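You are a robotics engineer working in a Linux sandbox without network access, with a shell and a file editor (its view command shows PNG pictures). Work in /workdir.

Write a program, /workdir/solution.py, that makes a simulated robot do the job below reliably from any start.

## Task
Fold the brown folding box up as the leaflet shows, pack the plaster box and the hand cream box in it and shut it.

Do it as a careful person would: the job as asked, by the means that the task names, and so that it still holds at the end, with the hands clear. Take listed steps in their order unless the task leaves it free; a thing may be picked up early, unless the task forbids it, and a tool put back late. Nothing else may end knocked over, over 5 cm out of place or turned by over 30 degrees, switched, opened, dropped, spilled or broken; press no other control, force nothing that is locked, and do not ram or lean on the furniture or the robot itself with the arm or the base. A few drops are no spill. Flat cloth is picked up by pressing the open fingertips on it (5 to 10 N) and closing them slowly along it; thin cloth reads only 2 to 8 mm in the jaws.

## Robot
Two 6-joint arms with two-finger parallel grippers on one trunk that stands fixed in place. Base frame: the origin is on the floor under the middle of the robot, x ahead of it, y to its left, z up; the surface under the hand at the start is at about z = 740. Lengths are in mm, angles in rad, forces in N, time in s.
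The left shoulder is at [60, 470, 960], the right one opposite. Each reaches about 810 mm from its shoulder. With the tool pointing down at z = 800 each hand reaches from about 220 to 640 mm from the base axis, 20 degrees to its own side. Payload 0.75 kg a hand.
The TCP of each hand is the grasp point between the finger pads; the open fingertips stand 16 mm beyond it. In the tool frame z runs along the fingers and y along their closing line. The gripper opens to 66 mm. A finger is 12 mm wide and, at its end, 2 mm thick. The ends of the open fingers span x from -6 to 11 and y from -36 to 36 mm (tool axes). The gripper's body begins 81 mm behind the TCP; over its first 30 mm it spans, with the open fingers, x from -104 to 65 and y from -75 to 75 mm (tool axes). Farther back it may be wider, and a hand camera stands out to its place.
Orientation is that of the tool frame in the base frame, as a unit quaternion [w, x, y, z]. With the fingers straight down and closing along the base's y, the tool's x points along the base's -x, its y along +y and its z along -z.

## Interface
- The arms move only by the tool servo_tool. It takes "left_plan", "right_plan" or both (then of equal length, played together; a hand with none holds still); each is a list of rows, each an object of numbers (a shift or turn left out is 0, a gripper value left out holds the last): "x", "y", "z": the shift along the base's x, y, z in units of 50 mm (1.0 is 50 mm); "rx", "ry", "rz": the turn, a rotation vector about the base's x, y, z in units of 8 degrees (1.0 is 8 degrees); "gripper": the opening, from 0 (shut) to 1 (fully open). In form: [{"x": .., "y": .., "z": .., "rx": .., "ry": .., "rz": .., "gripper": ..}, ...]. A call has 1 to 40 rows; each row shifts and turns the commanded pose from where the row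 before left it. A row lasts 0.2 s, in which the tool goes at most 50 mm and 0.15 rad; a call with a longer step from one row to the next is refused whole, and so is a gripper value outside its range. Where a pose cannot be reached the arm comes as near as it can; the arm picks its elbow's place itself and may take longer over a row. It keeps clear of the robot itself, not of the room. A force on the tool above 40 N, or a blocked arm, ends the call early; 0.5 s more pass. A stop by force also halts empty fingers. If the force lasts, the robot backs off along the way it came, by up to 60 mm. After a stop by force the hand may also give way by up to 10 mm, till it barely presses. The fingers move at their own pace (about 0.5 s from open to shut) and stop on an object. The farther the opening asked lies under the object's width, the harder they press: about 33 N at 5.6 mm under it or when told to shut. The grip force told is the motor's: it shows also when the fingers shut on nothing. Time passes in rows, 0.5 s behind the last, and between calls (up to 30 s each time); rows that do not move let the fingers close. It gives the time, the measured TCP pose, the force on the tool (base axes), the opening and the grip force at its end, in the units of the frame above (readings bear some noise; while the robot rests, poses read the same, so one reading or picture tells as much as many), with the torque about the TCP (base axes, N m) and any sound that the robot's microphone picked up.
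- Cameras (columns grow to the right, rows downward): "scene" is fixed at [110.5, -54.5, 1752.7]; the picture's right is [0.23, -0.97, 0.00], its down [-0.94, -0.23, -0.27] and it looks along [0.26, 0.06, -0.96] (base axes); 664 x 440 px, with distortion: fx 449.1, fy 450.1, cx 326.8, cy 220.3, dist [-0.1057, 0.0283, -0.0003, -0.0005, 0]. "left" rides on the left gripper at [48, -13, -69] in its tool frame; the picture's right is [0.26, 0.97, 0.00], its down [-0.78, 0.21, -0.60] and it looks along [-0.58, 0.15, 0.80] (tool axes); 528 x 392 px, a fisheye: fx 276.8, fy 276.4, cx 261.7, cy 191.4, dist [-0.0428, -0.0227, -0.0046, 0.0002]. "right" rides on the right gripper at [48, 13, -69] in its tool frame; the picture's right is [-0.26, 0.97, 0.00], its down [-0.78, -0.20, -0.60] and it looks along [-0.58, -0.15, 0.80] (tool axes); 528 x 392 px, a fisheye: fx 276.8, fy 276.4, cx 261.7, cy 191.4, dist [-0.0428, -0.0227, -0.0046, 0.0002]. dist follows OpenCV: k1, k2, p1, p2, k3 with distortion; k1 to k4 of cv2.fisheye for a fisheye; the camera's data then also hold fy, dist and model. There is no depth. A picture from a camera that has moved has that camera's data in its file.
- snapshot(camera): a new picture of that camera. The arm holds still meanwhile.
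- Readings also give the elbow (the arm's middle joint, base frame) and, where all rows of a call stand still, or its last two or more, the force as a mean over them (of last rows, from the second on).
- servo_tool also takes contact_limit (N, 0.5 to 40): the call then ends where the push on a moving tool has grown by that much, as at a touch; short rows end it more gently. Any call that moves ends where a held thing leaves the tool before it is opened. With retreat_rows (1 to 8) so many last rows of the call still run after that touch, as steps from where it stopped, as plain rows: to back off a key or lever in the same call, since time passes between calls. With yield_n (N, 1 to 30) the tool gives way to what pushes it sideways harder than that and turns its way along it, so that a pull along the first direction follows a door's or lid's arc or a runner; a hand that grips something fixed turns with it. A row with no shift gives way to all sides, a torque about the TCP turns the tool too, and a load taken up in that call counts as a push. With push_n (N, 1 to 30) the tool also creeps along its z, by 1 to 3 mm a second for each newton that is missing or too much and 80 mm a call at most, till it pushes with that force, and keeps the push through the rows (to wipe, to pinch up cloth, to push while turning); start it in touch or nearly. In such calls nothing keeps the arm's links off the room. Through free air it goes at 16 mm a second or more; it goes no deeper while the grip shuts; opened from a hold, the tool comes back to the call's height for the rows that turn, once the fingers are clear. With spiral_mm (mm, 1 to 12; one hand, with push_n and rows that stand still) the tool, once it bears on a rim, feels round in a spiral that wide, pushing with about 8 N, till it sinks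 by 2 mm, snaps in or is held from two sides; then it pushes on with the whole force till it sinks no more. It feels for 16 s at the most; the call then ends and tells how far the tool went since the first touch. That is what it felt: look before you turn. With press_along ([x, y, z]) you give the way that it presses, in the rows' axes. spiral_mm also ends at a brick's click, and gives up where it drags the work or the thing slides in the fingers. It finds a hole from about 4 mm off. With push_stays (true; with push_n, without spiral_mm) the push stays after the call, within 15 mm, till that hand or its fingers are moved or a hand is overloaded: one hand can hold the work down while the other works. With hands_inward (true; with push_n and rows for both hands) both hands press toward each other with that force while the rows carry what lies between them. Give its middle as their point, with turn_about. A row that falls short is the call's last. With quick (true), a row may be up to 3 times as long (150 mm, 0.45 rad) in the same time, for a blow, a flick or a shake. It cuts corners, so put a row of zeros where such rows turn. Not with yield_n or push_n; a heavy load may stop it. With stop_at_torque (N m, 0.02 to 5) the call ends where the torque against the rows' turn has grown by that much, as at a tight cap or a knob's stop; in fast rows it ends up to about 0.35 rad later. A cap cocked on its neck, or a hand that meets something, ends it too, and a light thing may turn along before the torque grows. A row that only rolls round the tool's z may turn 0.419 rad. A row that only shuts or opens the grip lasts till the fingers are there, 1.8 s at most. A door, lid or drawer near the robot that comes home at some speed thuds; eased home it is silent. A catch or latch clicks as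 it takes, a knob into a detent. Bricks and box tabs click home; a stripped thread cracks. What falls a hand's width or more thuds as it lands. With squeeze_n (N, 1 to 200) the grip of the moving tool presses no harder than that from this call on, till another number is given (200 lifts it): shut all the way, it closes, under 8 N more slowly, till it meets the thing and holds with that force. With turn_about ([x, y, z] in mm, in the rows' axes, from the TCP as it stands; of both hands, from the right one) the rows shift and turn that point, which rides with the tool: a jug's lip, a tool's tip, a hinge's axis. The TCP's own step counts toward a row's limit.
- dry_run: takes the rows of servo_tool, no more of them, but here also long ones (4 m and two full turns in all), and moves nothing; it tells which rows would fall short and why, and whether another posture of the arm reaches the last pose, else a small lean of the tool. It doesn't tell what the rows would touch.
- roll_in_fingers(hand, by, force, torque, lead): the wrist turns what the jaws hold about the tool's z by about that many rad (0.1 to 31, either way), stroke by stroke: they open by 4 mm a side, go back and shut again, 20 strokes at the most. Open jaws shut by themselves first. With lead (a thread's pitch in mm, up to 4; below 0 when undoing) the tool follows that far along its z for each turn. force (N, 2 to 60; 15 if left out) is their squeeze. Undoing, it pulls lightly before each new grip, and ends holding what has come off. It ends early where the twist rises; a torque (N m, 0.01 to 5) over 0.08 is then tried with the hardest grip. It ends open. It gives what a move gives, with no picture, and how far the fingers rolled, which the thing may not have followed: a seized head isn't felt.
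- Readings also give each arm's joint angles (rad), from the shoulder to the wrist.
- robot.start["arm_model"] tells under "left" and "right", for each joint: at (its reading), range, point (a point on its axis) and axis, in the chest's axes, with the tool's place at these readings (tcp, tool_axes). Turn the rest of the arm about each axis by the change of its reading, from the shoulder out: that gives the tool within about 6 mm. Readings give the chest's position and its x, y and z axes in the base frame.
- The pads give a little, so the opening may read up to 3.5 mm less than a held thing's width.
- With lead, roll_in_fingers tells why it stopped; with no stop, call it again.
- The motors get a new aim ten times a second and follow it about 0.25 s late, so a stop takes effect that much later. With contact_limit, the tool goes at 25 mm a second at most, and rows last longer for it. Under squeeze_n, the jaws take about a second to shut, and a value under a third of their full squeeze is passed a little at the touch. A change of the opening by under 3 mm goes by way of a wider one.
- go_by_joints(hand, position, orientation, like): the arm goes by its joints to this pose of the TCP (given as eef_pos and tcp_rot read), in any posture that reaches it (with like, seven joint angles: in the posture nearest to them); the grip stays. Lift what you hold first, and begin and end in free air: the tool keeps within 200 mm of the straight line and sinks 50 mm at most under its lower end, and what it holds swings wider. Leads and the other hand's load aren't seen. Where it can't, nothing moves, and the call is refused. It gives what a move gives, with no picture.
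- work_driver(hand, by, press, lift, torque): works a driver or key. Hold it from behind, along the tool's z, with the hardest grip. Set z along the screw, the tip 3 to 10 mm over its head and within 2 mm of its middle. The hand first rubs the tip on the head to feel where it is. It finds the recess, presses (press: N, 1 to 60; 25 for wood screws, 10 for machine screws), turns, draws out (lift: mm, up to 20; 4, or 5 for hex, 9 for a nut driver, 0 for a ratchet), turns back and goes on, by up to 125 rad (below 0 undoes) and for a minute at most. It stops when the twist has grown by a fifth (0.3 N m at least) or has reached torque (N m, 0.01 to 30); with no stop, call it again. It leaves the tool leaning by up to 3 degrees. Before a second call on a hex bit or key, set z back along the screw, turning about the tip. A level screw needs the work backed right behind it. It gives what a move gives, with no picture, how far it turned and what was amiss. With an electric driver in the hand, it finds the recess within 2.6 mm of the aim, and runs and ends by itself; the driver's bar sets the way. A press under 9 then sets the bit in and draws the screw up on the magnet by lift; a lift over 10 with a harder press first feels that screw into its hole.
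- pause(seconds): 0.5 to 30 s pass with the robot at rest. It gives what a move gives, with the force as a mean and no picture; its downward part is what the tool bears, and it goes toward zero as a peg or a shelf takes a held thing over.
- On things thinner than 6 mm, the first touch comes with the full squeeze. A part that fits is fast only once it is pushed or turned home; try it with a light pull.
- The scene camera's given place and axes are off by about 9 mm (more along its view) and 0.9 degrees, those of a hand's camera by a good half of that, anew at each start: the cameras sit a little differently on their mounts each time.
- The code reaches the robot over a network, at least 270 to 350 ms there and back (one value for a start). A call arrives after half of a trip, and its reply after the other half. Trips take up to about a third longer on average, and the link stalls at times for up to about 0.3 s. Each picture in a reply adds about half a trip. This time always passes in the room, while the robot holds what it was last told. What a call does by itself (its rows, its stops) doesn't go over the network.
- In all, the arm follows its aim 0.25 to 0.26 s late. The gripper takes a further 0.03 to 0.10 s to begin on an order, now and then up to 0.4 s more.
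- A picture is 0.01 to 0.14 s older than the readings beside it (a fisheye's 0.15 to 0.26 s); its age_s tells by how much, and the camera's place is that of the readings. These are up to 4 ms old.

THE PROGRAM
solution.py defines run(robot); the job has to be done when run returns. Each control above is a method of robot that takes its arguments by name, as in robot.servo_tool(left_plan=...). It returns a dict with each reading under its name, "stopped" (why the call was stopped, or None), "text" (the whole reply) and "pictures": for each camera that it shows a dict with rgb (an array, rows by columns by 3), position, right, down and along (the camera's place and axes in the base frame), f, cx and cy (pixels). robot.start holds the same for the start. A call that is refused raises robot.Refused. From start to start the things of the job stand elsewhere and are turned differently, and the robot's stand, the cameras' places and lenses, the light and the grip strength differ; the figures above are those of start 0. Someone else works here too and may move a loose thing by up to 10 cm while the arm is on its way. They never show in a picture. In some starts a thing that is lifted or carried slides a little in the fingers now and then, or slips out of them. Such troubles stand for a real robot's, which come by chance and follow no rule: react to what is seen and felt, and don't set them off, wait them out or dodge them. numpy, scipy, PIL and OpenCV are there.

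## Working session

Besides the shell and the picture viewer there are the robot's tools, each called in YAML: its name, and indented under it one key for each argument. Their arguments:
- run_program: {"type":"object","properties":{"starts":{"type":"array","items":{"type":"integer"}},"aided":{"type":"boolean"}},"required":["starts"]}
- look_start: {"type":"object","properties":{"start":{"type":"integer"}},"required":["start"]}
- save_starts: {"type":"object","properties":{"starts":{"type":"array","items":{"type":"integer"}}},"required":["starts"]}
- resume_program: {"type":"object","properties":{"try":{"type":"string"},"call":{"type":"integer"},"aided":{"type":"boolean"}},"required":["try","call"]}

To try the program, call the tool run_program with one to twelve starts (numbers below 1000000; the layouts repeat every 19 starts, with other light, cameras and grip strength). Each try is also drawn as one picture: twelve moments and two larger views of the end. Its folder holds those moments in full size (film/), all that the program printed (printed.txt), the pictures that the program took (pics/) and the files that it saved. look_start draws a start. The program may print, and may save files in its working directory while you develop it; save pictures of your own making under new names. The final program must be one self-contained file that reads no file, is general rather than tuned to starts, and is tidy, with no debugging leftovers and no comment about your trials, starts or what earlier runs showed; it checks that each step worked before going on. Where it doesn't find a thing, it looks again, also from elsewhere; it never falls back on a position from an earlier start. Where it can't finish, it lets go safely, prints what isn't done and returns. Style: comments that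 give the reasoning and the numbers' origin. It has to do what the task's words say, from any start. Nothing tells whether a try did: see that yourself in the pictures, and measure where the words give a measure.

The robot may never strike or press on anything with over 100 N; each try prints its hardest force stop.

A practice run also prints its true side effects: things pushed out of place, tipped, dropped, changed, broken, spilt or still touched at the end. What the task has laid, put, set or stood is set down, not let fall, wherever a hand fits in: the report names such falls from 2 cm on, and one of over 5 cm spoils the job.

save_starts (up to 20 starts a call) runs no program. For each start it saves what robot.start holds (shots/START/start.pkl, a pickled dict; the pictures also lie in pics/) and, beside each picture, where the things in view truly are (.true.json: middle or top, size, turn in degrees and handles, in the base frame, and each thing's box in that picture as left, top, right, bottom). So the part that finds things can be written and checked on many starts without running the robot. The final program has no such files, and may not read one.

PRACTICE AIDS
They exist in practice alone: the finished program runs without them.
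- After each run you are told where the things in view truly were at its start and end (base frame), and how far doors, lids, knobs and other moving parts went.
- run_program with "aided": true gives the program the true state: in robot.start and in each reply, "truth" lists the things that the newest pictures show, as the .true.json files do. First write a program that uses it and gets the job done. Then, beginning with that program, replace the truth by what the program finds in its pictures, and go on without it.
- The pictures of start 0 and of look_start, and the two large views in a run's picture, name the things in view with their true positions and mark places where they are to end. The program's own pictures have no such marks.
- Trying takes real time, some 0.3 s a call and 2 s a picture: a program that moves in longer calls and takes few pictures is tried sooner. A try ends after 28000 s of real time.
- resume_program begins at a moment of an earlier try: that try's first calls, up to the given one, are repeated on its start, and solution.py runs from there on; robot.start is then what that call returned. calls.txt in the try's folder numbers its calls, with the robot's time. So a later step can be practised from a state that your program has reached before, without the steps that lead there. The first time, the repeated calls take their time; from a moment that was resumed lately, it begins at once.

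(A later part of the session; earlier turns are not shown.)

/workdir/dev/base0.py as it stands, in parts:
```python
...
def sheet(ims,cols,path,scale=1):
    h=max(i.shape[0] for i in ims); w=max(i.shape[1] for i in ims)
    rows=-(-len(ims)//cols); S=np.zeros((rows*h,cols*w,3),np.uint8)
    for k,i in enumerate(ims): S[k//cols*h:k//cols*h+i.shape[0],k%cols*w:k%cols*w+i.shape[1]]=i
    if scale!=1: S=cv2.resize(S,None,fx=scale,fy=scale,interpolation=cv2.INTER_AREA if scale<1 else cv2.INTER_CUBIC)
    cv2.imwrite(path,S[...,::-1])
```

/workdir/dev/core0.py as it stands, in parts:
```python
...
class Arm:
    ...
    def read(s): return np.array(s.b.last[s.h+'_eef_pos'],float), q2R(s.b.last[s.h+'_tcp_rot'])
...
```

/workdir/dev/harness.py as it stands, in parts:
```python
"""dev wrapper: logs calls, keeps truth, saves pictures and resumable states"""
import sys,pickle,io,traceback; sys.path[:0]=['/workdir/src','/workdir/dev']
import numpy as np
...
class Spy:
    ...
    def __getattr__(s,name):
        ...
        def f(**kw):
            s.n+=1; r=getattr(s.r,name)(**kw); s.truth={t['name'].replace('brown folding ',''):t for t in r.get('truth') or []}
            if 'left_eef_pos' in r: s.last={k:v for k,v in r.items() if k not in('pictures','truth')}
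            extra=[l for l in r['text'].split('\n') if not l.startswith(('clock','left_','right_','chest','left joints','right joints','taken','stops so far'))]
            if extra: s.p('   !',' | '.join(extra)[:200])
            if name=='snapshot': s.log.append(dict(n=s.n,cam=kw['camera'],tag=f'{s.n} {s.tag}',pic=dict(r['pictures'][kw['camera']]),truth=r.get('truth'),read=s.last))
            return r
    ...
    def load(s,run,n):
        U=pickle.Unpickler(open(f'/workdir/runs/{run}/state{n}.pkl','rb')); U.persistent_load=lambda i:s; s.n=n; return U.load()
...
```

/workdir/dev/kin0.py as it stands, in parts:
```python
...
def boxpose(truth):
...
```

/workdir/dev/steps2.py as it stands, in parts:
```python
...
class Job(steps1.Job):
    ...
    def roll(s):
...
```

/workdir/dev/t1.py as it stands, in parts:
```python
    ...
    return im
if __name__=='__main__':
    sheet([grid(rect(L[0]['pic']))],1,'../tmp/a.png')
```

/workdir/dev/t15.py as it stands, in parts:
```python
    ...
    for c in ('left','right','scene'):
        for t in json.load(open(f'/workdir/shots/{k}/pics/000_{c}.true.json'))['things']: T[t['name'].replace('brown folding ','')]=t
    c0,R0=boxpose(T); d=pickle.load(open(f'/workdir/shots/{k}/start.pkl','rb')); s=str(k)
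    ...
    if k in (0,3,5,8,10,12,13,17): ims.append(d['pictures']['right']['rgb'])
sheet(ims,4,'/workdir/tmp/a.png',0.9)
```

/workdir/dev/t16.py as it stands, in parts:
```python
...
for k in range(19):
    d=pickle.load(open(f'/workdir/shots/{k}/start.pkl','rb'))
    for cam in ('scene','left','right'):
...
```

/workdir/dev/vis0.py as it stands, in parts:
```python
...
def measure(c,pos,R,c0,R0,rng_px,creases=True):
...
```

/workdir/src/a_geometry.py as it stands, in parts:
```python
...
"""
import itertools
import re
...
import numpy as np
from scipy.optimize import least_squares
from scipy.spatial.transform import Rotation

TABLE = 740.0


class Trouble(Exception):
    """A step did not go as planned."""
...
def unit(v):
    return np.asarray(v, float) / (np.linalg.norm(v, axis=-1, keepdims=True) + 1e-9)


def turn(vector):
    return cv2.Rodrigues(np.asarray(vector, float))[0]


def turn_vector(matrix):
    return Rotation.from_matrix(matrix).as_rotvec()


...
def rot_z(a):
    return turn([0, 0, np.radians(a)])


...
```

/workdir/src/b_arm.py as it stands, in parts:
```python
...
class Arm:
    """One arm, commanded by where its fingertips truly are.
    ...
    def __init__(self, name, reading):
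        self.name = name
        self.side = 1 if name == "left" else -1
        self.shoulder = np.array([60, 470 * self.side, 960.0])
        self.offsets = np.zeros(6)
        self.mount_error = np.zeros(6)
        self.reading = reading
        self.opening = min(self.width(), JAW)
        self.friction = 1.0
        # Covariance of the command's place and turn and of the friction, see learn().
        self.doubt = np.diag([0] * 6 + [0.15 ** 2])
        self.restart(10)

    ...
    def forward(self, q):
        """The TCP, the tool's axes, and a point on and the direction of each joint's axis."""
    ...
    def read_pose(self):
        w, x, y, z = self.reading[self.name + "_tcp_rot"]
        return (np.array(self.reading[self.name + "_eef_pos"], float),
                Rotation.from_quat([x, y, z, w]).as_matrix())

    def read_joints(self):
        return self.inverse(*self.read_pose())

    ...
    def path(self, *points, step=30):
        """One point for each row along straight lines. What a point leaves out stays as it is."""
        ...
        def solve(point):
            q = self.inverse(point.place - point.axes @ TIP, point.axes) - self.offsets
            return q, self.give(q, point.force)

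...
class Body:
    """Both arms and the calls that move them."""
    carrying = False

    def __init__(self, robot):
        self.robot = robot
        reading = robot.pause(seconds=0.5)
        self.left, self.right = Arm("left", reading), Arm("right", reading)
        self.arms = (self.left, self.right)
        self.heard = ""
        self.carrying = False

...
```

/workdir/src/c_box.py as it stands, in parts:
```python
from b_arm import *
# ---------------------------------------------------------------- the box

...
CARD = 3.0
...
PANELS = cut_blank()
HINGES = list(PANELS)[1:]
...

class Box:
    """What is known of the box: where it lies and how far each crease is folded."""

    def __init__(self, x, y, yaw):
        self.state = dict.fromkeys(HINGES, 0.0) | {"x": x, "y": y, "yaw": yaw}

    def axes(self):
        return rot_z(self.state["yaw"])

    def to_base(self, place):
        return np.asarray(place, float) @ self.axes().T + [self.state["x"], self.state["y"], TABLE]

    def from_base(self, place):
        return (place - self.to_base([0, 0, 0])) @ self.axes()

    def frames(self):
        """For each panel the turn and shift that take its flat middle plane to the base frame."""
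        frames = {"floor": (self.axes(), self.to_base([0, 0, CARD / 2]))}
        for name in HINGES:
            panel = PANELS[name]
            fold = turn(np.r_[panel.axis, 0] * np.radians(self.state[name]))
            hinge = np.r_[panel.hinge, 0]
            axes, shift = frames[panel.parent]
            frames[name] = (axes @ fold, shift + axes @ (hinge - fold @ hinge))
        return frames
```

```bash
cd /workdir && cp -r src dev/src_old && sed -i "s#sys.path\[:0\]=\['/workdir/src','/workdir/dev'\]#sys.path[:0]=['/workdir/src','/workdir/dev']#" dev/harness.py && python3 - <<'EOF'
s=open('/workdir/src/c_box.py').read()
head=s[:s.index('class Box:')].replace("---------------------------------------------------------------- the box","---------------------------------------------------------------- the things")
head+='''class Thing:
    """Something made of flat slabs that stands on the table, with axes of its own.

    Points along the rims of its slabs serve to draw it into a picture and to match it there.
    """

    def __init__(self, name, slabs):
        self.name = name
        self.state = {"x": 0.0, "y": 0.0, "yaw": 0.0}
        self.rims = []
        for outline, thickness in slabs:
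            rim = []
            handed = np.sign(cv2.contourArea(np.float32(outline), True))
            for a, b in zip(outline, np.roll(outline, -1, axis=0)):
                count = int(np.linalg.norm(b - a) / 7) + 1
                dx, dy = unit(b - a)
                rim += [[np.r_[a + (b - a) * i / count, 0], [0, 0, thickness / 2], [dx, dy, 0],
                         [handed * dy, -handed * dx, 0]] for i in range(count)]
            self.rims.append(np.array(rim))
        self.ends = np.cumsum([len(rim) for rim in self.rims])[:-1]

    def axes(self):
        return rot_z(self.state["yaw"])

    def to_base(self, place):
        return np.asarray(place, float) @ self.axes().T + [self.state["x"], self.state["y"], TABLE]

    def from_base(self, place):
        return (place - self.to_base([0, 0, 0])) @ self.axes()

    def but(self, changes):
        """A copy with some of its state changed."""
        other = copy.copy(self)
        other.state = self.state | changes
        return other

    def rim(self):
        """The rim points' places, half thicknesses, directions and outward normals."""
        parts = []
        for rim, (axes, shift) in zip(self.rims, self.frames().values()):
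            parts.append(rim @ axes.T)
            parts[-1][:, 0] += shift
        return np.concatenate(parts).transpose(1, 0, 2)


class Box(Thing):
    """The folding box: where it lies and how far each crease is folded."""

    def __init__(self):
        super().__init__("folding box", [(panel.outline, CARD) for panel in PANELS.values()])
        self.state |= dict.fromkeys(HINGES, 0.0)

    def frames(self):
        """For each panel the turn and shift that take its flat middle plane to the base frame."""
        frames = {"floor": (self.axes(), self.to_base([0, 0, CARD / 2]))}
        for name in HINGES:
            panel = PANELS[name]
            fold = turn(np.array([*panel.axis, 0]) * np.radians(self.state[name]))
            hinge = np.array([*panel.hinge, 0])
            axes, shift = frames[panel.parent]
            frames[name] = (axes @ fold, shift + axes @ (hinge - fold @ hinge))
        return frames


class Good(Thing):
    """A block to pack. Its x runs along its length."""

    def __init__(self, name, size):
        self.size = np.array(size, float)
        corners = np.array([(1, 1), (-1, 1), (-1, -1), (1, -1)]) / 2
        super().__init__(name, [(corners * (a, b), c)
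                                for a, b, c in (np.roll(size, -i) for i in range(3))])

    def frames(self):
        middle = self.to_base([0, 0, self.size[2] / 2])
        return {i: (np.roll(self.axes(), -i, axis=1), middle) for i in range(3)}


GOODS = {"hand cream box": (118, 34, 26), "plaster box": (88, 52, 22)}
'''
open('/workdir/src/c_box.py','w').write(head)
s=open('/workdir/src/a_geometry.py').read().replace("import itertools","import copy\nimport itertools").replace("from scipy.optimize import least_squares\n","").replace("TABLE = 740.0\n","TABLE = 740.0\nUP = np.array([0, 0, 1.0])\nSLACK = np.zeros(3)\n")
open('/workdir/src/a_geometry.py','w').write(s)
s=open('/workdir/src/b_arm.py').read().replace("        self.mount_error = np.zeros(6)\n","").replace('''them."""
    carrying = False
''','''them."""
''')
open('/workdir/src/b_arm.py','w').write(s)
EOF
cat > src/d_vision.py <<'EOF'
from c_box import *
# ---------------------------------------------------------------- pictures

# Hue, the half width of its range and saturation, where the table is taken for neutral grey.
COLOURS = {"folding box": (34, 16, 0.36), "hand cream box": (-8, 20, 0.22),
           "plaster box": (-151, 12, 0.46)}
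GREY = 140.0
# The part of the table that is searched, as a grid of points.
CELL = 3.0
PLAN = np.stack(np.meshgrid(np.arange(130, 780, CELL), np.arange(-640, 700, CELL), [TABLE],
                            indexing="ij"), axis=-1)[:, :, 0]


class Camera:
    """What is learnt of a camera: how it is off on its mount, and its colour cast."""

    def __init__(self, picture, arm=None):
        self.arm = arm
        self.error = np.zeros(6)
        self.gains = np.ones(3, np.float32)
        view = View(self, picture)
        colours = view.at(view.rgb, view.project(PLAN[55:155, 100:360])).reshape(-1, 3)
        red, _, blue = colours.T
        table = colours[(blue > 80) & (red < 1.1 * blue) & (red > 0.7 * blue)]
        if len(table) > 300:
            self.gains = GREY / np.median(table, axis=0)


class View:
    """A picture and the pose of the camera that took it."""

    def __init__(self, camera, picture):
        self.camera, self.lens = camera, picture
        self.rgb = cv2.GaussianBlur(picture["rgb"].astype(np.float32), (0, 0), 0.7) * camera.gains
        self.light = self.rgb.mean(axis=2)
        self.chroma = self.rgb @ np.exp(2j * np.pi / 3 * np.arange(3)).astype(np.complex64)
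        self.place = np.array(picture["position"], float)
        self.axes = np.array([picture["right"], picture["down"], picture["along"]], float).T
        if camera.arm:
            tcp, axes = camera.arm.read_pose()
            self.joints = camera.arm.read_joints()
            self.place, self.axes = (self.place - tcp) @ axes, axes.T @ self.axes
        self.paints = {}

    def pose(self):
        arm, error = self.camera.arm, self.camera.error
        place, axes = self.place + error[:3], turn(error[3:]) @ self.axes
        if arm:
            tcp, hand = arm.forward(self.joints + arm.offsets)[:2]
            return tcp + hand @ place, hand @ axes
        return place, axes

    def project(self, points):
        """Pixels for points in the base frame, by OpenCV's lens models."""
        place, axes = self.pose()
        x, y, z = np.moveaxis((points - place) @ axes, -1, 0)
        k, radius = self.lens["dist"], np.hypot(x, y) + 1e-9
        if self.lens["model"] == "fisheye":
            t, terms = np.minimum(np.arctan2(radius, z), 1.35), (k[3], k[2], k[1], k[0], 1)
        else:
            t, terms = np.tan(np.minimum(np.arctan2(radius, z), 1.0)), (k[4], k[1], k[0], 1)
        scale = t * np.polyval(terms, t * t) / radius
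        return np.stack([self.lens["cx"] + self.lens["f"] * x * scale,
                         self.lens["cy"] + self.lens["fy"] * y * scale], axis=-1)

    @staticmethod
    def at(image, pixels):
        return cv2.remap(image, pixels.astype(np.float32), None, cv2.INTER_LINEAR)

    def paint(self, name):
        """How much of a thing's colour each pixel has, and what that says.

        It says 1 for the thing, -1 for something else and 0 where the dark robot may hide it.
        """
        if name not in self.paints:
            hue, width, saturation = COLOURS[name]
            chroma = self.chroma * np.exp(-1j * np.radians(hue))
            tint = np.where(abs(np.angle(chroma, deg=True)) < width, chroma.real, 0)
            own = np.uint8(tint > saturation / 2 * (self.light + 20))
            if name in GOODS:
                # Their white labels lie within a coloured rim.
                for rim in cv2.findContours(own, cv2.RETR_EXTERNAL, cv2.CHAIN_APPROX_SIMPLE)[0]:
                    cv2.fillConvexPoly(own, cv2.convexHull(rim), 1)
            says = np.where(own, 1, -np.clip((self.light - 65) / 25, 0, 1))
            self.paints[name] = tint.astype(np.float32), says.astype(np.float32)
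        return self.paints[name]

    def draw(self, thing):
        """The pixels that a thing should cover."""
        middle, half = thing.rim()[:2]
        mask = np.zeros(self.light.shape, np.uint8)
        for pixels in self.project(np.array([middle - half, middle, middle + half])):
            for outline in np.split(np.int32(pixels * 8), thing.ends):
                cv2.fillPoly(mask, [outline], 1, shift=3)
        return cv2.morphologyEx(mask, cv2.MORPH_CLOSE, np.ones((5, 5), np.uint8))

    def agreement(self, thing):
        return float((self.draw(thing) * self.paint(thing.name)[1]).sum())

    def match(self, thing, reach):
        """Seek a thing's colour edge up to so many pixels from where its outline should be.

        Gives a function for the misses in pixels, and how many points were in plain view.
        """
        middle, half, along, outward = thing.rim()
        pixels, to_face, along, outward = self.project(
            np.array([middle, middle + half, middle + along, middle + outward]))
        normal = unit((along - pixels)[:, ::-1] * (1, -1))
        normal *= np.sign(((outward - pixels) * normal).sum(axis=1, keepdims=True))
        face = np.sign(((to_face - pixels) * normal).sum(axis=1, keepdims=True))
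        pixels = self.project(middle + face * half)

        def across(image, steps):
            return self.at(image, pixels[:, None] + np.asarray(steps)[..., None] * normal[:, None])

        tint, says = self.paint(thing.name)
        free = ~across(self.draw(thing), [3, 6]).any(axis=1)
        in_view = free & (abs(across(says, [-4, 4])) > 0.7).all(axis=1)
        steps = np.arange(-reach - 4, reach + 5)
        runs = np.lib.stride_tricks.sliding_window_view(across(says, steps), 9, axis=1)
        edge = ((runs[..., :3].min(axis=2) > 0.5) & (runs[..., 7:].max(axis=2) < -0.5)
                & (runs[..., 4] > 0.3) & (runs[..., 5] <= 0.3))
        step = steps[4:-4][np.argmin(np.where(edge, abs(steps[4:-4]), 999), axis=1)] + 0.5
        # The edge lies where the tint falls: the middle of that fall gives parts of a pixel.
        fall = np.maximum(-np.diff(across(tint, step[:, None] + np.arange(-2.5, 3))), 0) + 1e-6
        step += fall @ np.arange(-2, 3) / fall.sum(axis=1)
        found = free & edge.any(axis=1)
        target, normal, face = (pixels + step[:, None] * normal)[found], normal[found], face[found]

        def misses(rim):
            return ((self.project(rim[0, found] + face * rim[1, found]) - target) * normal).sum(1)

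        return misses, (in_view | found).sum()

    def search(self, thing):
        """Try a thing at all places and turns. Gives the best one's score, up to 1, and pose."""
        pixels = self.project(PLAN)
        seen = self.at(self.paint(thing.name)[1], pixels)
        # The outline is drawn where there is most of the colour, for the right perspective.
        span = int(np.ptp(thing.rim()[0], axis=0).max() / CELL)
        peak = np.unravel_index(cv2.blur(np.maximum(seen, 0), (span, span)).argmax(), seen.shape)
        for _ in range(2):
            peak = np.clip(peak, span // 2 + 8, np.array(seen.shape) - span // 2 - 8)
            best = (-1,)
            for yaw in range(-180, 180, 4):
                guess = thing.but({"yaw": yaw})
                shift = PLAN[tuple(peak)] - guess.rim()[0].mean(axis=0)
                x, y, _ = guess.to_base([0, 0, 0]) + shift
                inside = self.at(self.draw(guess.but({"x": x, "y": y})), pixels)
                around = cv2.dilate(inside, np.ones((9, 9), np.uint8)) - inside
                left, top, width, height = cv2.boundingRect(around)
                if not width:
                    continue
                pattern = np.float32(inside / inside.sum() - around / around.sum()) / 2
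                _, score, _, (column, row) = cv2.minMaxLoc(cv2.matchTemplate(
                    seen, pattern[top:top + height, left:left + width], cv2.TM_CCORR))
                if score > best[0]:
                    cells = np.array([row - top, column - left])
                    best = (score, {"x": x + cells[0] * CELL, "y": y + cells[1] * CELL,
                                    "yaw": yaw}, peak + cells)
            if best[0] < 0:
                return 0, {}
            peak = best[2]
        return best[:2]


def fit(thing, views, unknowns, reach):
    """Adjust numbers until a thing's outline lies on its edges in all views.

    Each unknown is (container, key, standard deviation before the fit). Gives the share of the
    outline in view that is confirmed, for each view, and the deviations after the fit.
    """
    spread = np.array([deviation for _, _, deviation in unknowns])
    first = np.array([container[key] for container, key, _ in unknowns], float)

    def misses(change):
        for (container, key, _), value in zip(unknowns, first + change * spread):
            container[key] = value
        rim = thing.rim()
        return [measure(rim) for measure, _ in matches]

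    change = np.zeros(len(unknowns))
    for pixels in np.geomspace(reach, 4, 4 + reach // 6).astype(int):
        matches = [view.match(thing, pixels) for view in views]
        miss = np.concatenate(misses(change))
        slopes = np.array([np.concatenate(misses(change + nudge)) - miss
                           for nudge in np.eye(len(change)) / 1000]).T * 1000
        step = np.zeros(len(change))
        for _ in range(6):
            # Far misses count little. Neighbouring points err together, hence the 4.
            weights = 1 / (4 * ((pixels / 4) ** 2 + (miss + slopes @ step) ** 2))
            knowledge = slopes.T * weights @ slopes + np.eye(len(change))
            step = -np.linalg.solve(knowledge, slopes.T * weights @ miss + change)
        change += step
        left = misses(change)
    confirmed = np.array([(abs(miss) < 3).sum() for miss in left])
    in_view = np.array([count for _, count in matches])
    return confirmed, in_view, np.sqrt(np.diag(np.linalg.inv(knowledge))) * spread
EOF
cat > dev/t17.py <<'EOF'
import sys; sys.path[:0]=['/workdir/src','/workdir/dev']
from d_vision import *
from kin0 import boxpose,json,pickle,time,sheet
def overlay(v,*things):
    im=np.ascontiguousarray(v.lens['rgb']).copy()
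    for t in things: cv2.drawContours(im,cv2.findContours(v.draw(t),cv2.RETR_LIST,cv2.CHAIN_APPROX_NONE)[0],-1,(0,255,0),1)
    return im
if __name__=='__main__':
  ims=[]
  for k in range(19):
    T={}
    for c in ('left','right','scene'):
        for t in json.load(open(f'/workdir/shots/{k}/pics/000_{c}.true.json'))['things']: T[t['name'].replace('brown folding ','')]=t
    c0,R0=boxpose(T); d=pickle.load(open(f'/workdir/shots/{k}/start.pkl','rb')); s=str(k); t0=time.time()
    for cam in ('scene','right'):
        C=Camera(d['pictures'][cam],None if cam=='scene' else Arm(cam,d)); v=View(C,d['pictures'][cam]); s+=' ||'; th=[]
        for t in ([Box()] if cam=='scene' else [])+[Good(n,z) for n,z in GOODS.items()]:
            sc,p=v.search(t); t.state|=p; ok,n,sd=fit(t,[v],[(t.state,q,10) for q in ('x','y','yaw')],8); th.append(t)
            tr=np.r_[c0[:2],np.degrees(turn_vector(R0)[2])] if t.name not in GOODS else np.r_[T[t.name]['centre'][:2],T[t.name]['yaw']]
            e=np.array([t.state[q] for q in ('x','y','yaw')])-tr; e[2]=(e[2]+90)%180-90 if t.name in GOODS else e[2]
            s+=f' {sc:.2f} {e.round().astype(int)} {ok[0]}/{n[0]} |'
        if k in (7,13,10): ims.append(overlay(v,*th))
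    print(s,round(time.time()-t0,1))
  sheet(ims,3,'/workdir/tmp/a.png',0.8)
EOF
python3 dev/t17.py
```

```text
0 || 0.66 [-5 23  0] 159/182 | 0.88 [-5 20  0] 104/104 | 0.32 [ 50 470 -74] 0/5 | || 0.74 [-8  0 -1] 99/100 | 0.93 [-12  -2  -1] 95/98 | 1.9
1 || 0.74 [ -4 -17   1] 159/163 | 0.91 [  1 -15   1] 104/104 | 0.93 [  2 -14   0] 97/99 | || 0.37 [  55 -339  -67] 0/25 | 0.31 [-142 -266  -34] 0/34 | 1.9
2 || 0.75 [-7  3 -1] 181/183 | 0.64 [-12   2   0] 64/66 | 0.36 [-8 31 13] 31/76 | || 0.94 [-6 14 -2] 103/103 | 0.93 [-6  8 -2] 96/96 | 1.9
3 || 0.87 [ 0 -8  0] 210/211 | 0.40 [  5 -13 -12] 34/34 | 0.38 [-3 -5  2] 37/85 | || 0.76 [-29  34  -1] 62/65 | 0.91 [-34  29  -2] 88/89 | 2.0
4 || 0.71 [  5 -16   1] 172/174 | 0.37 [  30 -266  -54] 0/16 | 0.54 [  9 -17   0] 46/46 | || 0.94 [7 3 3] 97/98 | 0.95 [10 11  2] 100/100 | 1.9
5 || 0.62 [-22   6   0] 200/204 | 0.51 [-20   5   0] 50/50 | 0.88 [-17   4   0] 87/87 | || 0.91 [-14  12  -1] 99/99 | 0.92 [-18  12   0] 93/95 | 1.8
6 || 0.78 [22  2  1] 173/175 | 0.53 [27  0  0] 52/65 | 0.94 [28  2  0] 100/100 | || 0.94 [-17  12  -2] 102/103 | 0.61 [-10   9  -2] 56/56 | 1.9
7 || 0.96 [0 2 0] 228/229 | 0.85 [-1  5  0] 86/86 | 0.87 [-1  5  0] 97/97 | || 0.93 [11 12 -4] 104/104 | 0.55 [15  4 -5] 52/54 | 1.9
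8 || 0.72 [-2 -6  0] 192/193 | 0.81 [-2 -8  1] 83/85 | 0.73 [  2 -10   1] 80/81 | || 0.90 [-13  -9   0] 102/103 | 0.91 [-17  -9   0] 94/98 | 1.8
9 || 0.66 [2 4 0] 164/168 | 0.81 [1 4 0] 77/78 | 0.32 [ 79 535  79] 0/6 | || 0.90 [10 -3  3] 104/104 | 0.82 [ 18 -11   2] 65/65 | 1.8
10 || 0.77 [23  7  0] 197/203 | 0.59 [23  8 -1] 60/60 | 0.93 [24  7  0] 98/98 | || 0.93 [ 3  6 -3] 104/104 | 0.93 [ 8  1 -2] 100/100 | 1.8
11 || 0.69 [-17  -2   1] 121/176 | 0.88 [-13  -1   1] 93/93 | 0.71 [-15   1   1] 57/60 | || 0.92 [-23   4  -3] 104/104 | 0.93 [-23   0  -2] 97/98 | 1.9
12 || 0.82 [ 6 -4  0] 193/195 | 0.87 [ 7 -6  0] 104/104 | 0.30 [154 538  79] 0/3 | || 0.86 [ 3 -5 -1] 78/78 | 0.94 [ 2 -8 -2] 94/97 | 1.8
13 || 0.69 [  4 -16   0] 164/168 | 0.89 [  0 -15  -1] 104/104 | 0.40 [-36  15  -4] 42/96 | || 0.85 [-14   5   1] 64/64 | 0.90 [-14   9   2] 89/91 | 1.9
14 || 0.75 [ 13 -24   0] 192/197 | 0.89 [ 12 -22   0] 95/95 | 0.34 [-6 -1 83] 32/34 | || 0.87 [10  3 -1] 88/89 | 0.87 [19 -3 -1] 92/100 | 1.9
15 || 0.69 [ 6 14 -1] 183/188 | 0.69 [ 5 11 -1] 66/66 | 0.94 [-2 14 -1] 100/100 | || 0.83 [19  9 -2] 95/95 | 0.70 [15 13 -1] 43/48 | 2.1
16 || 0.62 [-10  -7   0] 159/160 | 0.86 [ -7 -10   0] 96/96 | 0.92 [-6 -9  0] 100/100 | || 0.77 [ 9 -9  1] 42/42 | 0.91 [ 4 -9  1] 93/98 | 1.9
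17 || 0.64 [ 5 24  1] 172/174 | 0.88 [11 22  1] 104/104 | 0.90 [14 26  1] 100/100 | || 0.89 [ 20 -10   1] 104/104 | 0.84 [28 -4 -1] 94/100 | 1.9
18 || 0.73 [-4 19  0] 149/150 | 0.38 [ -26 -307  -68] 0/8 | 0.32 [-137 -308   -1] 0/12 | || 0.90 [ 27 -16   2] 104/104 | 0.85 [ 28 -11   3] 93/99 | 1.6
```

```bash
cd /workdir; cut -c1-170 runs/039_start9/log.txt | sed -n '33,42p' | grep -v '^8[0-9]'; grep -E '^1(08|09|1[0-4]) ' runs/039_start9/log.txt | cut -c1-150; cut -c1-170 runs/042_start9/log.txt | grep -v grip; cut -c1-160 runs/050_start9/log.txt | head -16; cut -c1-160 runs/052_start9/log.txt | head -22
```

```text
105 hold [-0.5 16.3  3.6] e [-0.5  1.3  0.6] F [ 2. -3. 20.] w 66.0 [] [-1. -2.] 4.0 0
107 LOOK {'near side': 86.4, 'near front ear': 88.4, 'near back ear': 87.0, 'far side': 87.9, 'far front ear': 87.0, 'far back ear': 84.3, 'x': 382.0, 'y': 62.7, 'yaw': 3
107 MARK ears
109 push [  -6.1 -187.7    1.4] e [-5.3 -1.3  1. ] F [ -3. -12.  14.] w 66.1 [0.1, 0.2, 0.0, 88.4, 87.0, 86.4, 87.9] [-0. -2.] 4.0 0
110 half [  -6.5 -182.2   29.5] e [-6.1 -0.1 -1.1] F [ -1. -10.  -0.] w 66.1 [5.6, 10.3, 9.7, 88.4, 87.0, 86.4, 87.9] [-0. -2.] 4.0 0
111 pried [  -6.7 -166.1   56.8] e [-6.6  3.7 -1.5] F [ 2. -6. -0.] w 66.1 [14.1, 22.9, 14.4, 88.4, 87.0, 86.4, 87.9] [-0. -2.] 4.0 0
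112 rest [  -4.9 -185.7   51.6] e [-5.2 -2.2 -3.8] F [ 4.  3. -1.] w 66.1 [0.1, 5.6, -0.7, 88.4, 86.9, 86.4, 87.9] [-0. -2.] 4.0 0
114 up [ -6.2 -83.1  87.7] e [-6.2 -2.8 -8.9] F [-2. -6.  1.] w 20.2 [78.3, 15.7, 6.1, 88.4, 88.5, 86.4, 87.9] [-0. -2.] 4.0 0
115 LOOK {'front wall': 78.5, 'wall top': 15.6, 'inner wall': 6.0, 'near side': 86.4, 'near front ear': 88.4, 'near back ear': 87.0, 'far side': 87.9, 'far front ear': 88
115 MARK front
109 push [  -6.1 -187.7    1.4] e [-5.3 -1.3  1. ] F [ -3. -12.  14.] w 66.1 [0.1, 0.2, 0.0, 88.4, 87.0, 86.4, 87.9] [-0. -2.] 4.0 0
110 half [  -6.5 -182.2   29.5] e [-6.1 -0.1 -1.1] F [ -1. -10.  -0.] w 66.1 [5.6, 10.3, 9.7, 88.4, 87.0, 86.4, 87.9] [-0. -2.] 4.0 0
111 pried [  -6.7 -166.1   56.8] e [-6.6  3.7 -1.5] F [ 2. -6. -0.] w 66.1 [14.1, 22.9, 14.4, 88.4, 87.0, 86.4, 87.9] [-0. -2.] 4.0 0
112 rest [  -4.9 -185.7   51.6] e [-5.2 -2.2 -3.8] F [ 4.  3. -1.] w 66.1 [0.1, 5.6, -0.7, 88.4, 86.9, 86.4, 87.9] [-0. -2.] 4.0 0
114 up [ -6.2 -83.1  87.7] e [-6.2 -2.8 -8.9] F [-2. -6.  1.] w 20.2 [78.3, 15.7, 6.1, 88.4, 88.5, 86.4, 87.9] [-0. -2.] 4.0 0
124 40 [ -4.6 -46.1  25.8] e [-4.5 -4.1 -6.9] F [ 0. -0.  6.] w 38.2 [90.5, 98.5, 36.7, 90.0, 90.0, 90.6, 90.3] [-1. -8.] 4.0 0
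125 36 [ -5.8 -49.7  17. ] e [-5.7 -3.7 -8.8] F [-3. -3.  2.] w 36.4 [90.4, 98.0, 47.2, 90.0, 90.0, 90.6, 90.3] [-1. -9.] 4.0 0
126    ! stopped in row 1 (right hand): the held thing left the tool; the commanded pose is now the measured one
126 27 [ -4.8 -55.5  15.5] e [0. 0. 0.] F [-1. -1.  2.] w 29.8 [90.2, 97.0, 55.8, 89.8, 89.8, 90.6, 90.3] [-1. -8.] 4.0 0
127    ! stopped in row 1 (right hand): the held thing left the tool; the commanded pose is now the measured one
127 20 [ -0.4 -56.6  23.7] e [0. 0. 0.] F [-2. -2. -1.] w 21.0 [88.5, 80.3, 81.1, 89.5, 89.5, 90.6, 90.3] [ 4. -1.] 5.0 0
128 16 [ -0.8 -59.5  23.3] e [-0.7  2.6  2.3] F [4. 6. 1.] w 17.3 [88.8, 82.3, 84.0, 89.6, 89.6, 90.6, 90.3] [4. 0.] 4.0 0
129 12 [  0.1 -62.   23.7] e [0.1 4.  4.7] F [ 1.  5. 11.] w 14.2 [89.0, 75.8, 94.5, 89.6, 89.6, 90.6, 90.3] [4. 1.] 5.0 0
130 8 [ -0.1 -65.5  23.3] e [-0.1  3.5  6.3] F [-1. -1. 19.] w 10.2 [89.7, 70.0, 106.8, 89.6, 89.6, 90.6, 90.3] [4. 1.] 5.0 0
131 8 [ -0.5 -65.6  20.3] e [-0.5  3.4  5.2] F [ 4.  7. 22.] w 11.0 [89.7, 70.0, 107.0, 89.6, 89.6, 90.6, 90.3] [4. 1.] 5.0 0
132 8 [ -1.5 -66.1  15.2] e [-1.5  2.9  2.1] F [ 5.  7. 23.] w 11.0 [89.8, 69.9, 107.5, 89.6, 89.6, 90.6, 90.3] [4. 1.] 4.0 0
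134 off [  0.2 -58.9  96.3] e [ 0.3  1.2 -3.7] F [-0.  1. -2.] w 26.2 [89.6, 79.5, 99.6, 89.6, 89.6, 90.6, 90.0] [ 3. -1.] 4.0 0
136 LOOK {'front wall': 89.6, 'wall top': 79.5, 'inner wall': 99.6, 'near side': 90.6, 'near front ear': 89.6, 'near back ear': 85.9, 'far side': 90.0, 'far front ear': 8
136 MARK rolled
148 grip [  0.4 -72.7  21. ] e [ 0.4  0.4 -1. ] F [-4. -4.  0.] w 8.2 [-0.6, 0.0, None, 0.1, 0.1] [ 1. -1.] 4.0 0
149 tilt [  1.1 -78.1  23.7] e [ 1.1 -0.4 -0.9] F [ 4.  4. -2.] w 8.2 [-1.7, -0.5, 0.0, 0.1, 0.1] [ 2. -4.] 4.0 11
150 [366.0, 348.0, 815.0]
151 low [ -1.4 298.   12.4] e [-1.4 -0.2 -1.2] F [-3.  1.  1.] w 50.7 [-1.7, -0.6, 0.0, 0.1, 0.1] [ 3. -5.] 4.0 12
153 down [ -0.1 295.2  57.8] e [-0.1 -0.6  1.1] F [-0.  2. -1.] w 50.7 [11.0, 10.3, 2.2, 0.1, 0.1] [ 2. -3.] 4.0 1
154 40 [  0.3 247.4 144.4] e [ 0.3  0.8 -0.3] F [ 1.  0. -4.] w 50.7 [29.4, 14.8, 3.5, 0.1, 0.1] [ 2. -3.] 4.0 2
155 60 [  0.1 187.7 194.7] e [0.1 0.2 0.4] F [ 1.  1. -2.] w 50.7 [49.1, 13.4, 3.3, 0.1, 0.1] [ 2. -3.] 4.0 2
156 80 [  0.7 114.7 221. ] e [ 0.7 -0.3  0.3] F [-2.  2.  0.] w 50.7 [70.3, 12.3, 3.3, 0.1, 0.1] [ 2. -3.] 4.0 2
157 100 [  1.   37.5 222. ] e [ 1.1 -0.5  1.4] F [-2.  3. -0.] w 50.7 [90.5, 12.3, 3.1, 0.1, 0.1] [ 2. -3.] 4.0 1
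159 held [  1.3  14.4 215.7] e [ 1.3 -1.4  2.2] F [-1.  3. -1.] w 50.5 [90.5, 20.3, 3.1, 0.1, 0.1] [ 1. -2.] 4.0 1
160 off [  0.6 236.9 279.7] e [0.6 0.4 0.5] F [ 0.  0. -2.] w 50.5 [43.2, 7.7, 1.4, 0.1, 0.1] [ 1. -2.] 4.0 0
164 seat [  0.5 -69.8  60.4] e [ 0.5 -0.8  1.4] F [ 3.  2. 24.] w 66.1 [89.5, 81.0, 98.2] [-0. -1.] 4.0 1
166 LOOK {'front wall': 89.5, 'wall top': 81.0, 'inner wall': 98.1, 'back wall': 43.0, 'lid': 7.7, 'flap': 1.4, 'near side': 90.5, 'near front ear': 89.6, 'near
166 MARK back
168 grip [118.5 180.3 117.7] e [ 0.5 -0.5  0. ] F [-0.  0.  0.] w 1.9 [43.0, 7.7, 1.4, 0.1, -0.1] [-0. -1.] 4.0 0
169 160 [ 48.1 174.7 123. ] e [-0.6  3.2 -2.4] F [ 4. -1. -1.] w 2.5 [42.1, 4.0, -45.9, 0.1, 154.6] [-0. -1.] 4.0 0
170 held [  0.5 -56.3 158.1] e [ 0.5 -2.8  2.5] F [-1.  3.  1.] w 50.3 [90.5, 50.9, 1.4, 0.1, 0.1] [-1. -2.] 4.0 2
171 off [ -0.2 224.5 262.7] e [-0.2 -2.   0.9] F [-0. -2. -1.] w 50.3 [46.8, 26.7, 1.4, None, None] [-1. -2.] 4.0 2
172 LOOK {'front wall': 89.5, 'wall top': 81.3, 'inner wall': 97.8, 'back wall': 46.8, 'lid': 26.7, 'flap': 1.4, 'near side': 90.5, 'near front ear': 89.6, 'nea
175 grip [-118.9  141.9  137.8] e [-0.9 -0.3 -1.6] F [ 1. -3. -0.] w 2.0 [None, 26.5, 1.4, 0.0, None] [-0. -2.] 4.0 1
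176 160 [-55.  129.6 142.4] e [-6.3 -1.  -0.4] F [-2. -2. -0.] w 2.7 [53.6, 15.0, -66.3, 154.8, None] [-1. -3.] 5.0 0
181 off [-76.1 139.  253.1] e [-0.  -0.8 -1.7] F [ 0. -0. -1.] w 24.9 [None, 20.2, -39.4, 93.6, None] [-0. -3.] 5.0 0
182 LOOK {'front wall': 89.5, 'wall top': 81.7, 'inner wall': 97.5, 'back wall': 46.8, 'lid': 20.2, 'flap': -39.4, 'near side': 90.5, 'near front ear': 89.6, 'n
184 grip [117.5 154.  133.1] e [-0.5  0.8 -2.3] F [ 5. -2. -1.] w 1.9 [None, 23.5, -39.4, None, -0.3] [-1. -1.] 5.0 0
185 160 [ 49.7 145.6 139.1] e [ 1.   3.6 -1.1] F [ 4. -2. -0.] w 2.0 [None, 24.2, -65.6, 93.6, 155.9] [-1. -1.] 5.0 0
190 off [ 76.4 162.7 250.6] e [ 0.3 -1.2  0.3] F [-0. -0. -2.] w 24.7 [None, 20.0, -39.5, None, 93.2] [-1. -1.] 5.0 0
191 LOOK {'front wall': 89.6, 'wall top': 81.8, 'inner wall': 97.3, 'back wall': 46.8, 'lid': 20.0, 'flap': -39.4, 'near side': 90.4, 'near front ear': 89.6, 'n
191 MARK wings
193 grip [  1.2 182.3 179. ] e [ 1.2 -0.3  0.1] F [-3.  1.  0.] w 1.7 [None, 20.7, -38.8, 93.6, 93.2] [-0. -2.] 5.0 0
194 0 [  1.  193.6 176.3] e [ 1.  -1.3  1.4] F [ 2. -1. -4.] w 1.7 [None, 21.8, -2.8, 93.6, 93.2] [-0. -2.] 5.0 1
195 30 [ -0.1 199.8 168.4] e [-0.1 -2.   0.4] F [-1.  1. -2.] w 1.8 [None, 21.5, 25.6, 93.6, 93.2] [-1. -1.] 6.0 0
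196 60 [  0.2 192.8 167.3] e [ 0.2 -1.3  0.5] F [-1.  1. -1.] w 1.8 [None, 22.3, 54.8, 93.6, 93.2] [-1. -1.] 6.0 0
197 80 [  0.  188.  163.7] e [ 0.  -1.8 -0.1] F [0. 3. 0.] w 1.8 [None, 23.0, 75.2, 93.6, 93.2] [-1. -1.] 6.0 0
198 100 [ -0.1 185.7 159. ] e [-0.1 -1.1 -0.6] F [1. 2. 0.] w 1.8 [33.6, 23.0, 95.6, 93.6, 93.2] [-1. -1.] 6.0 0
203 off [ -0.3 169.4 221.8] e [-0.3 -0.4  0.3] F [-2.  3. -0.] w 24.8 [None, 22.7, 55.8, 93.6, 93.2] [-1. -1.] 6.0 0
205 LOOK {'front wall': 89.5, 'wall top': 82.0, 'inner wall': 97.1, 'back wall': 46.8, 'lid': 22.7, 'flap': 55.8, 'near side': 90.4, 'near front ear': 89.6, 'ne
205 MARK flap
206 behind [ -0.5 253.2 123.3] e [-0.5  0.5 -0. ] F [0. 2. 1.] w 0.0 [None, 22.7, 55.8, 93.6, 93.2] [-0. -2.] 6.0 0
```

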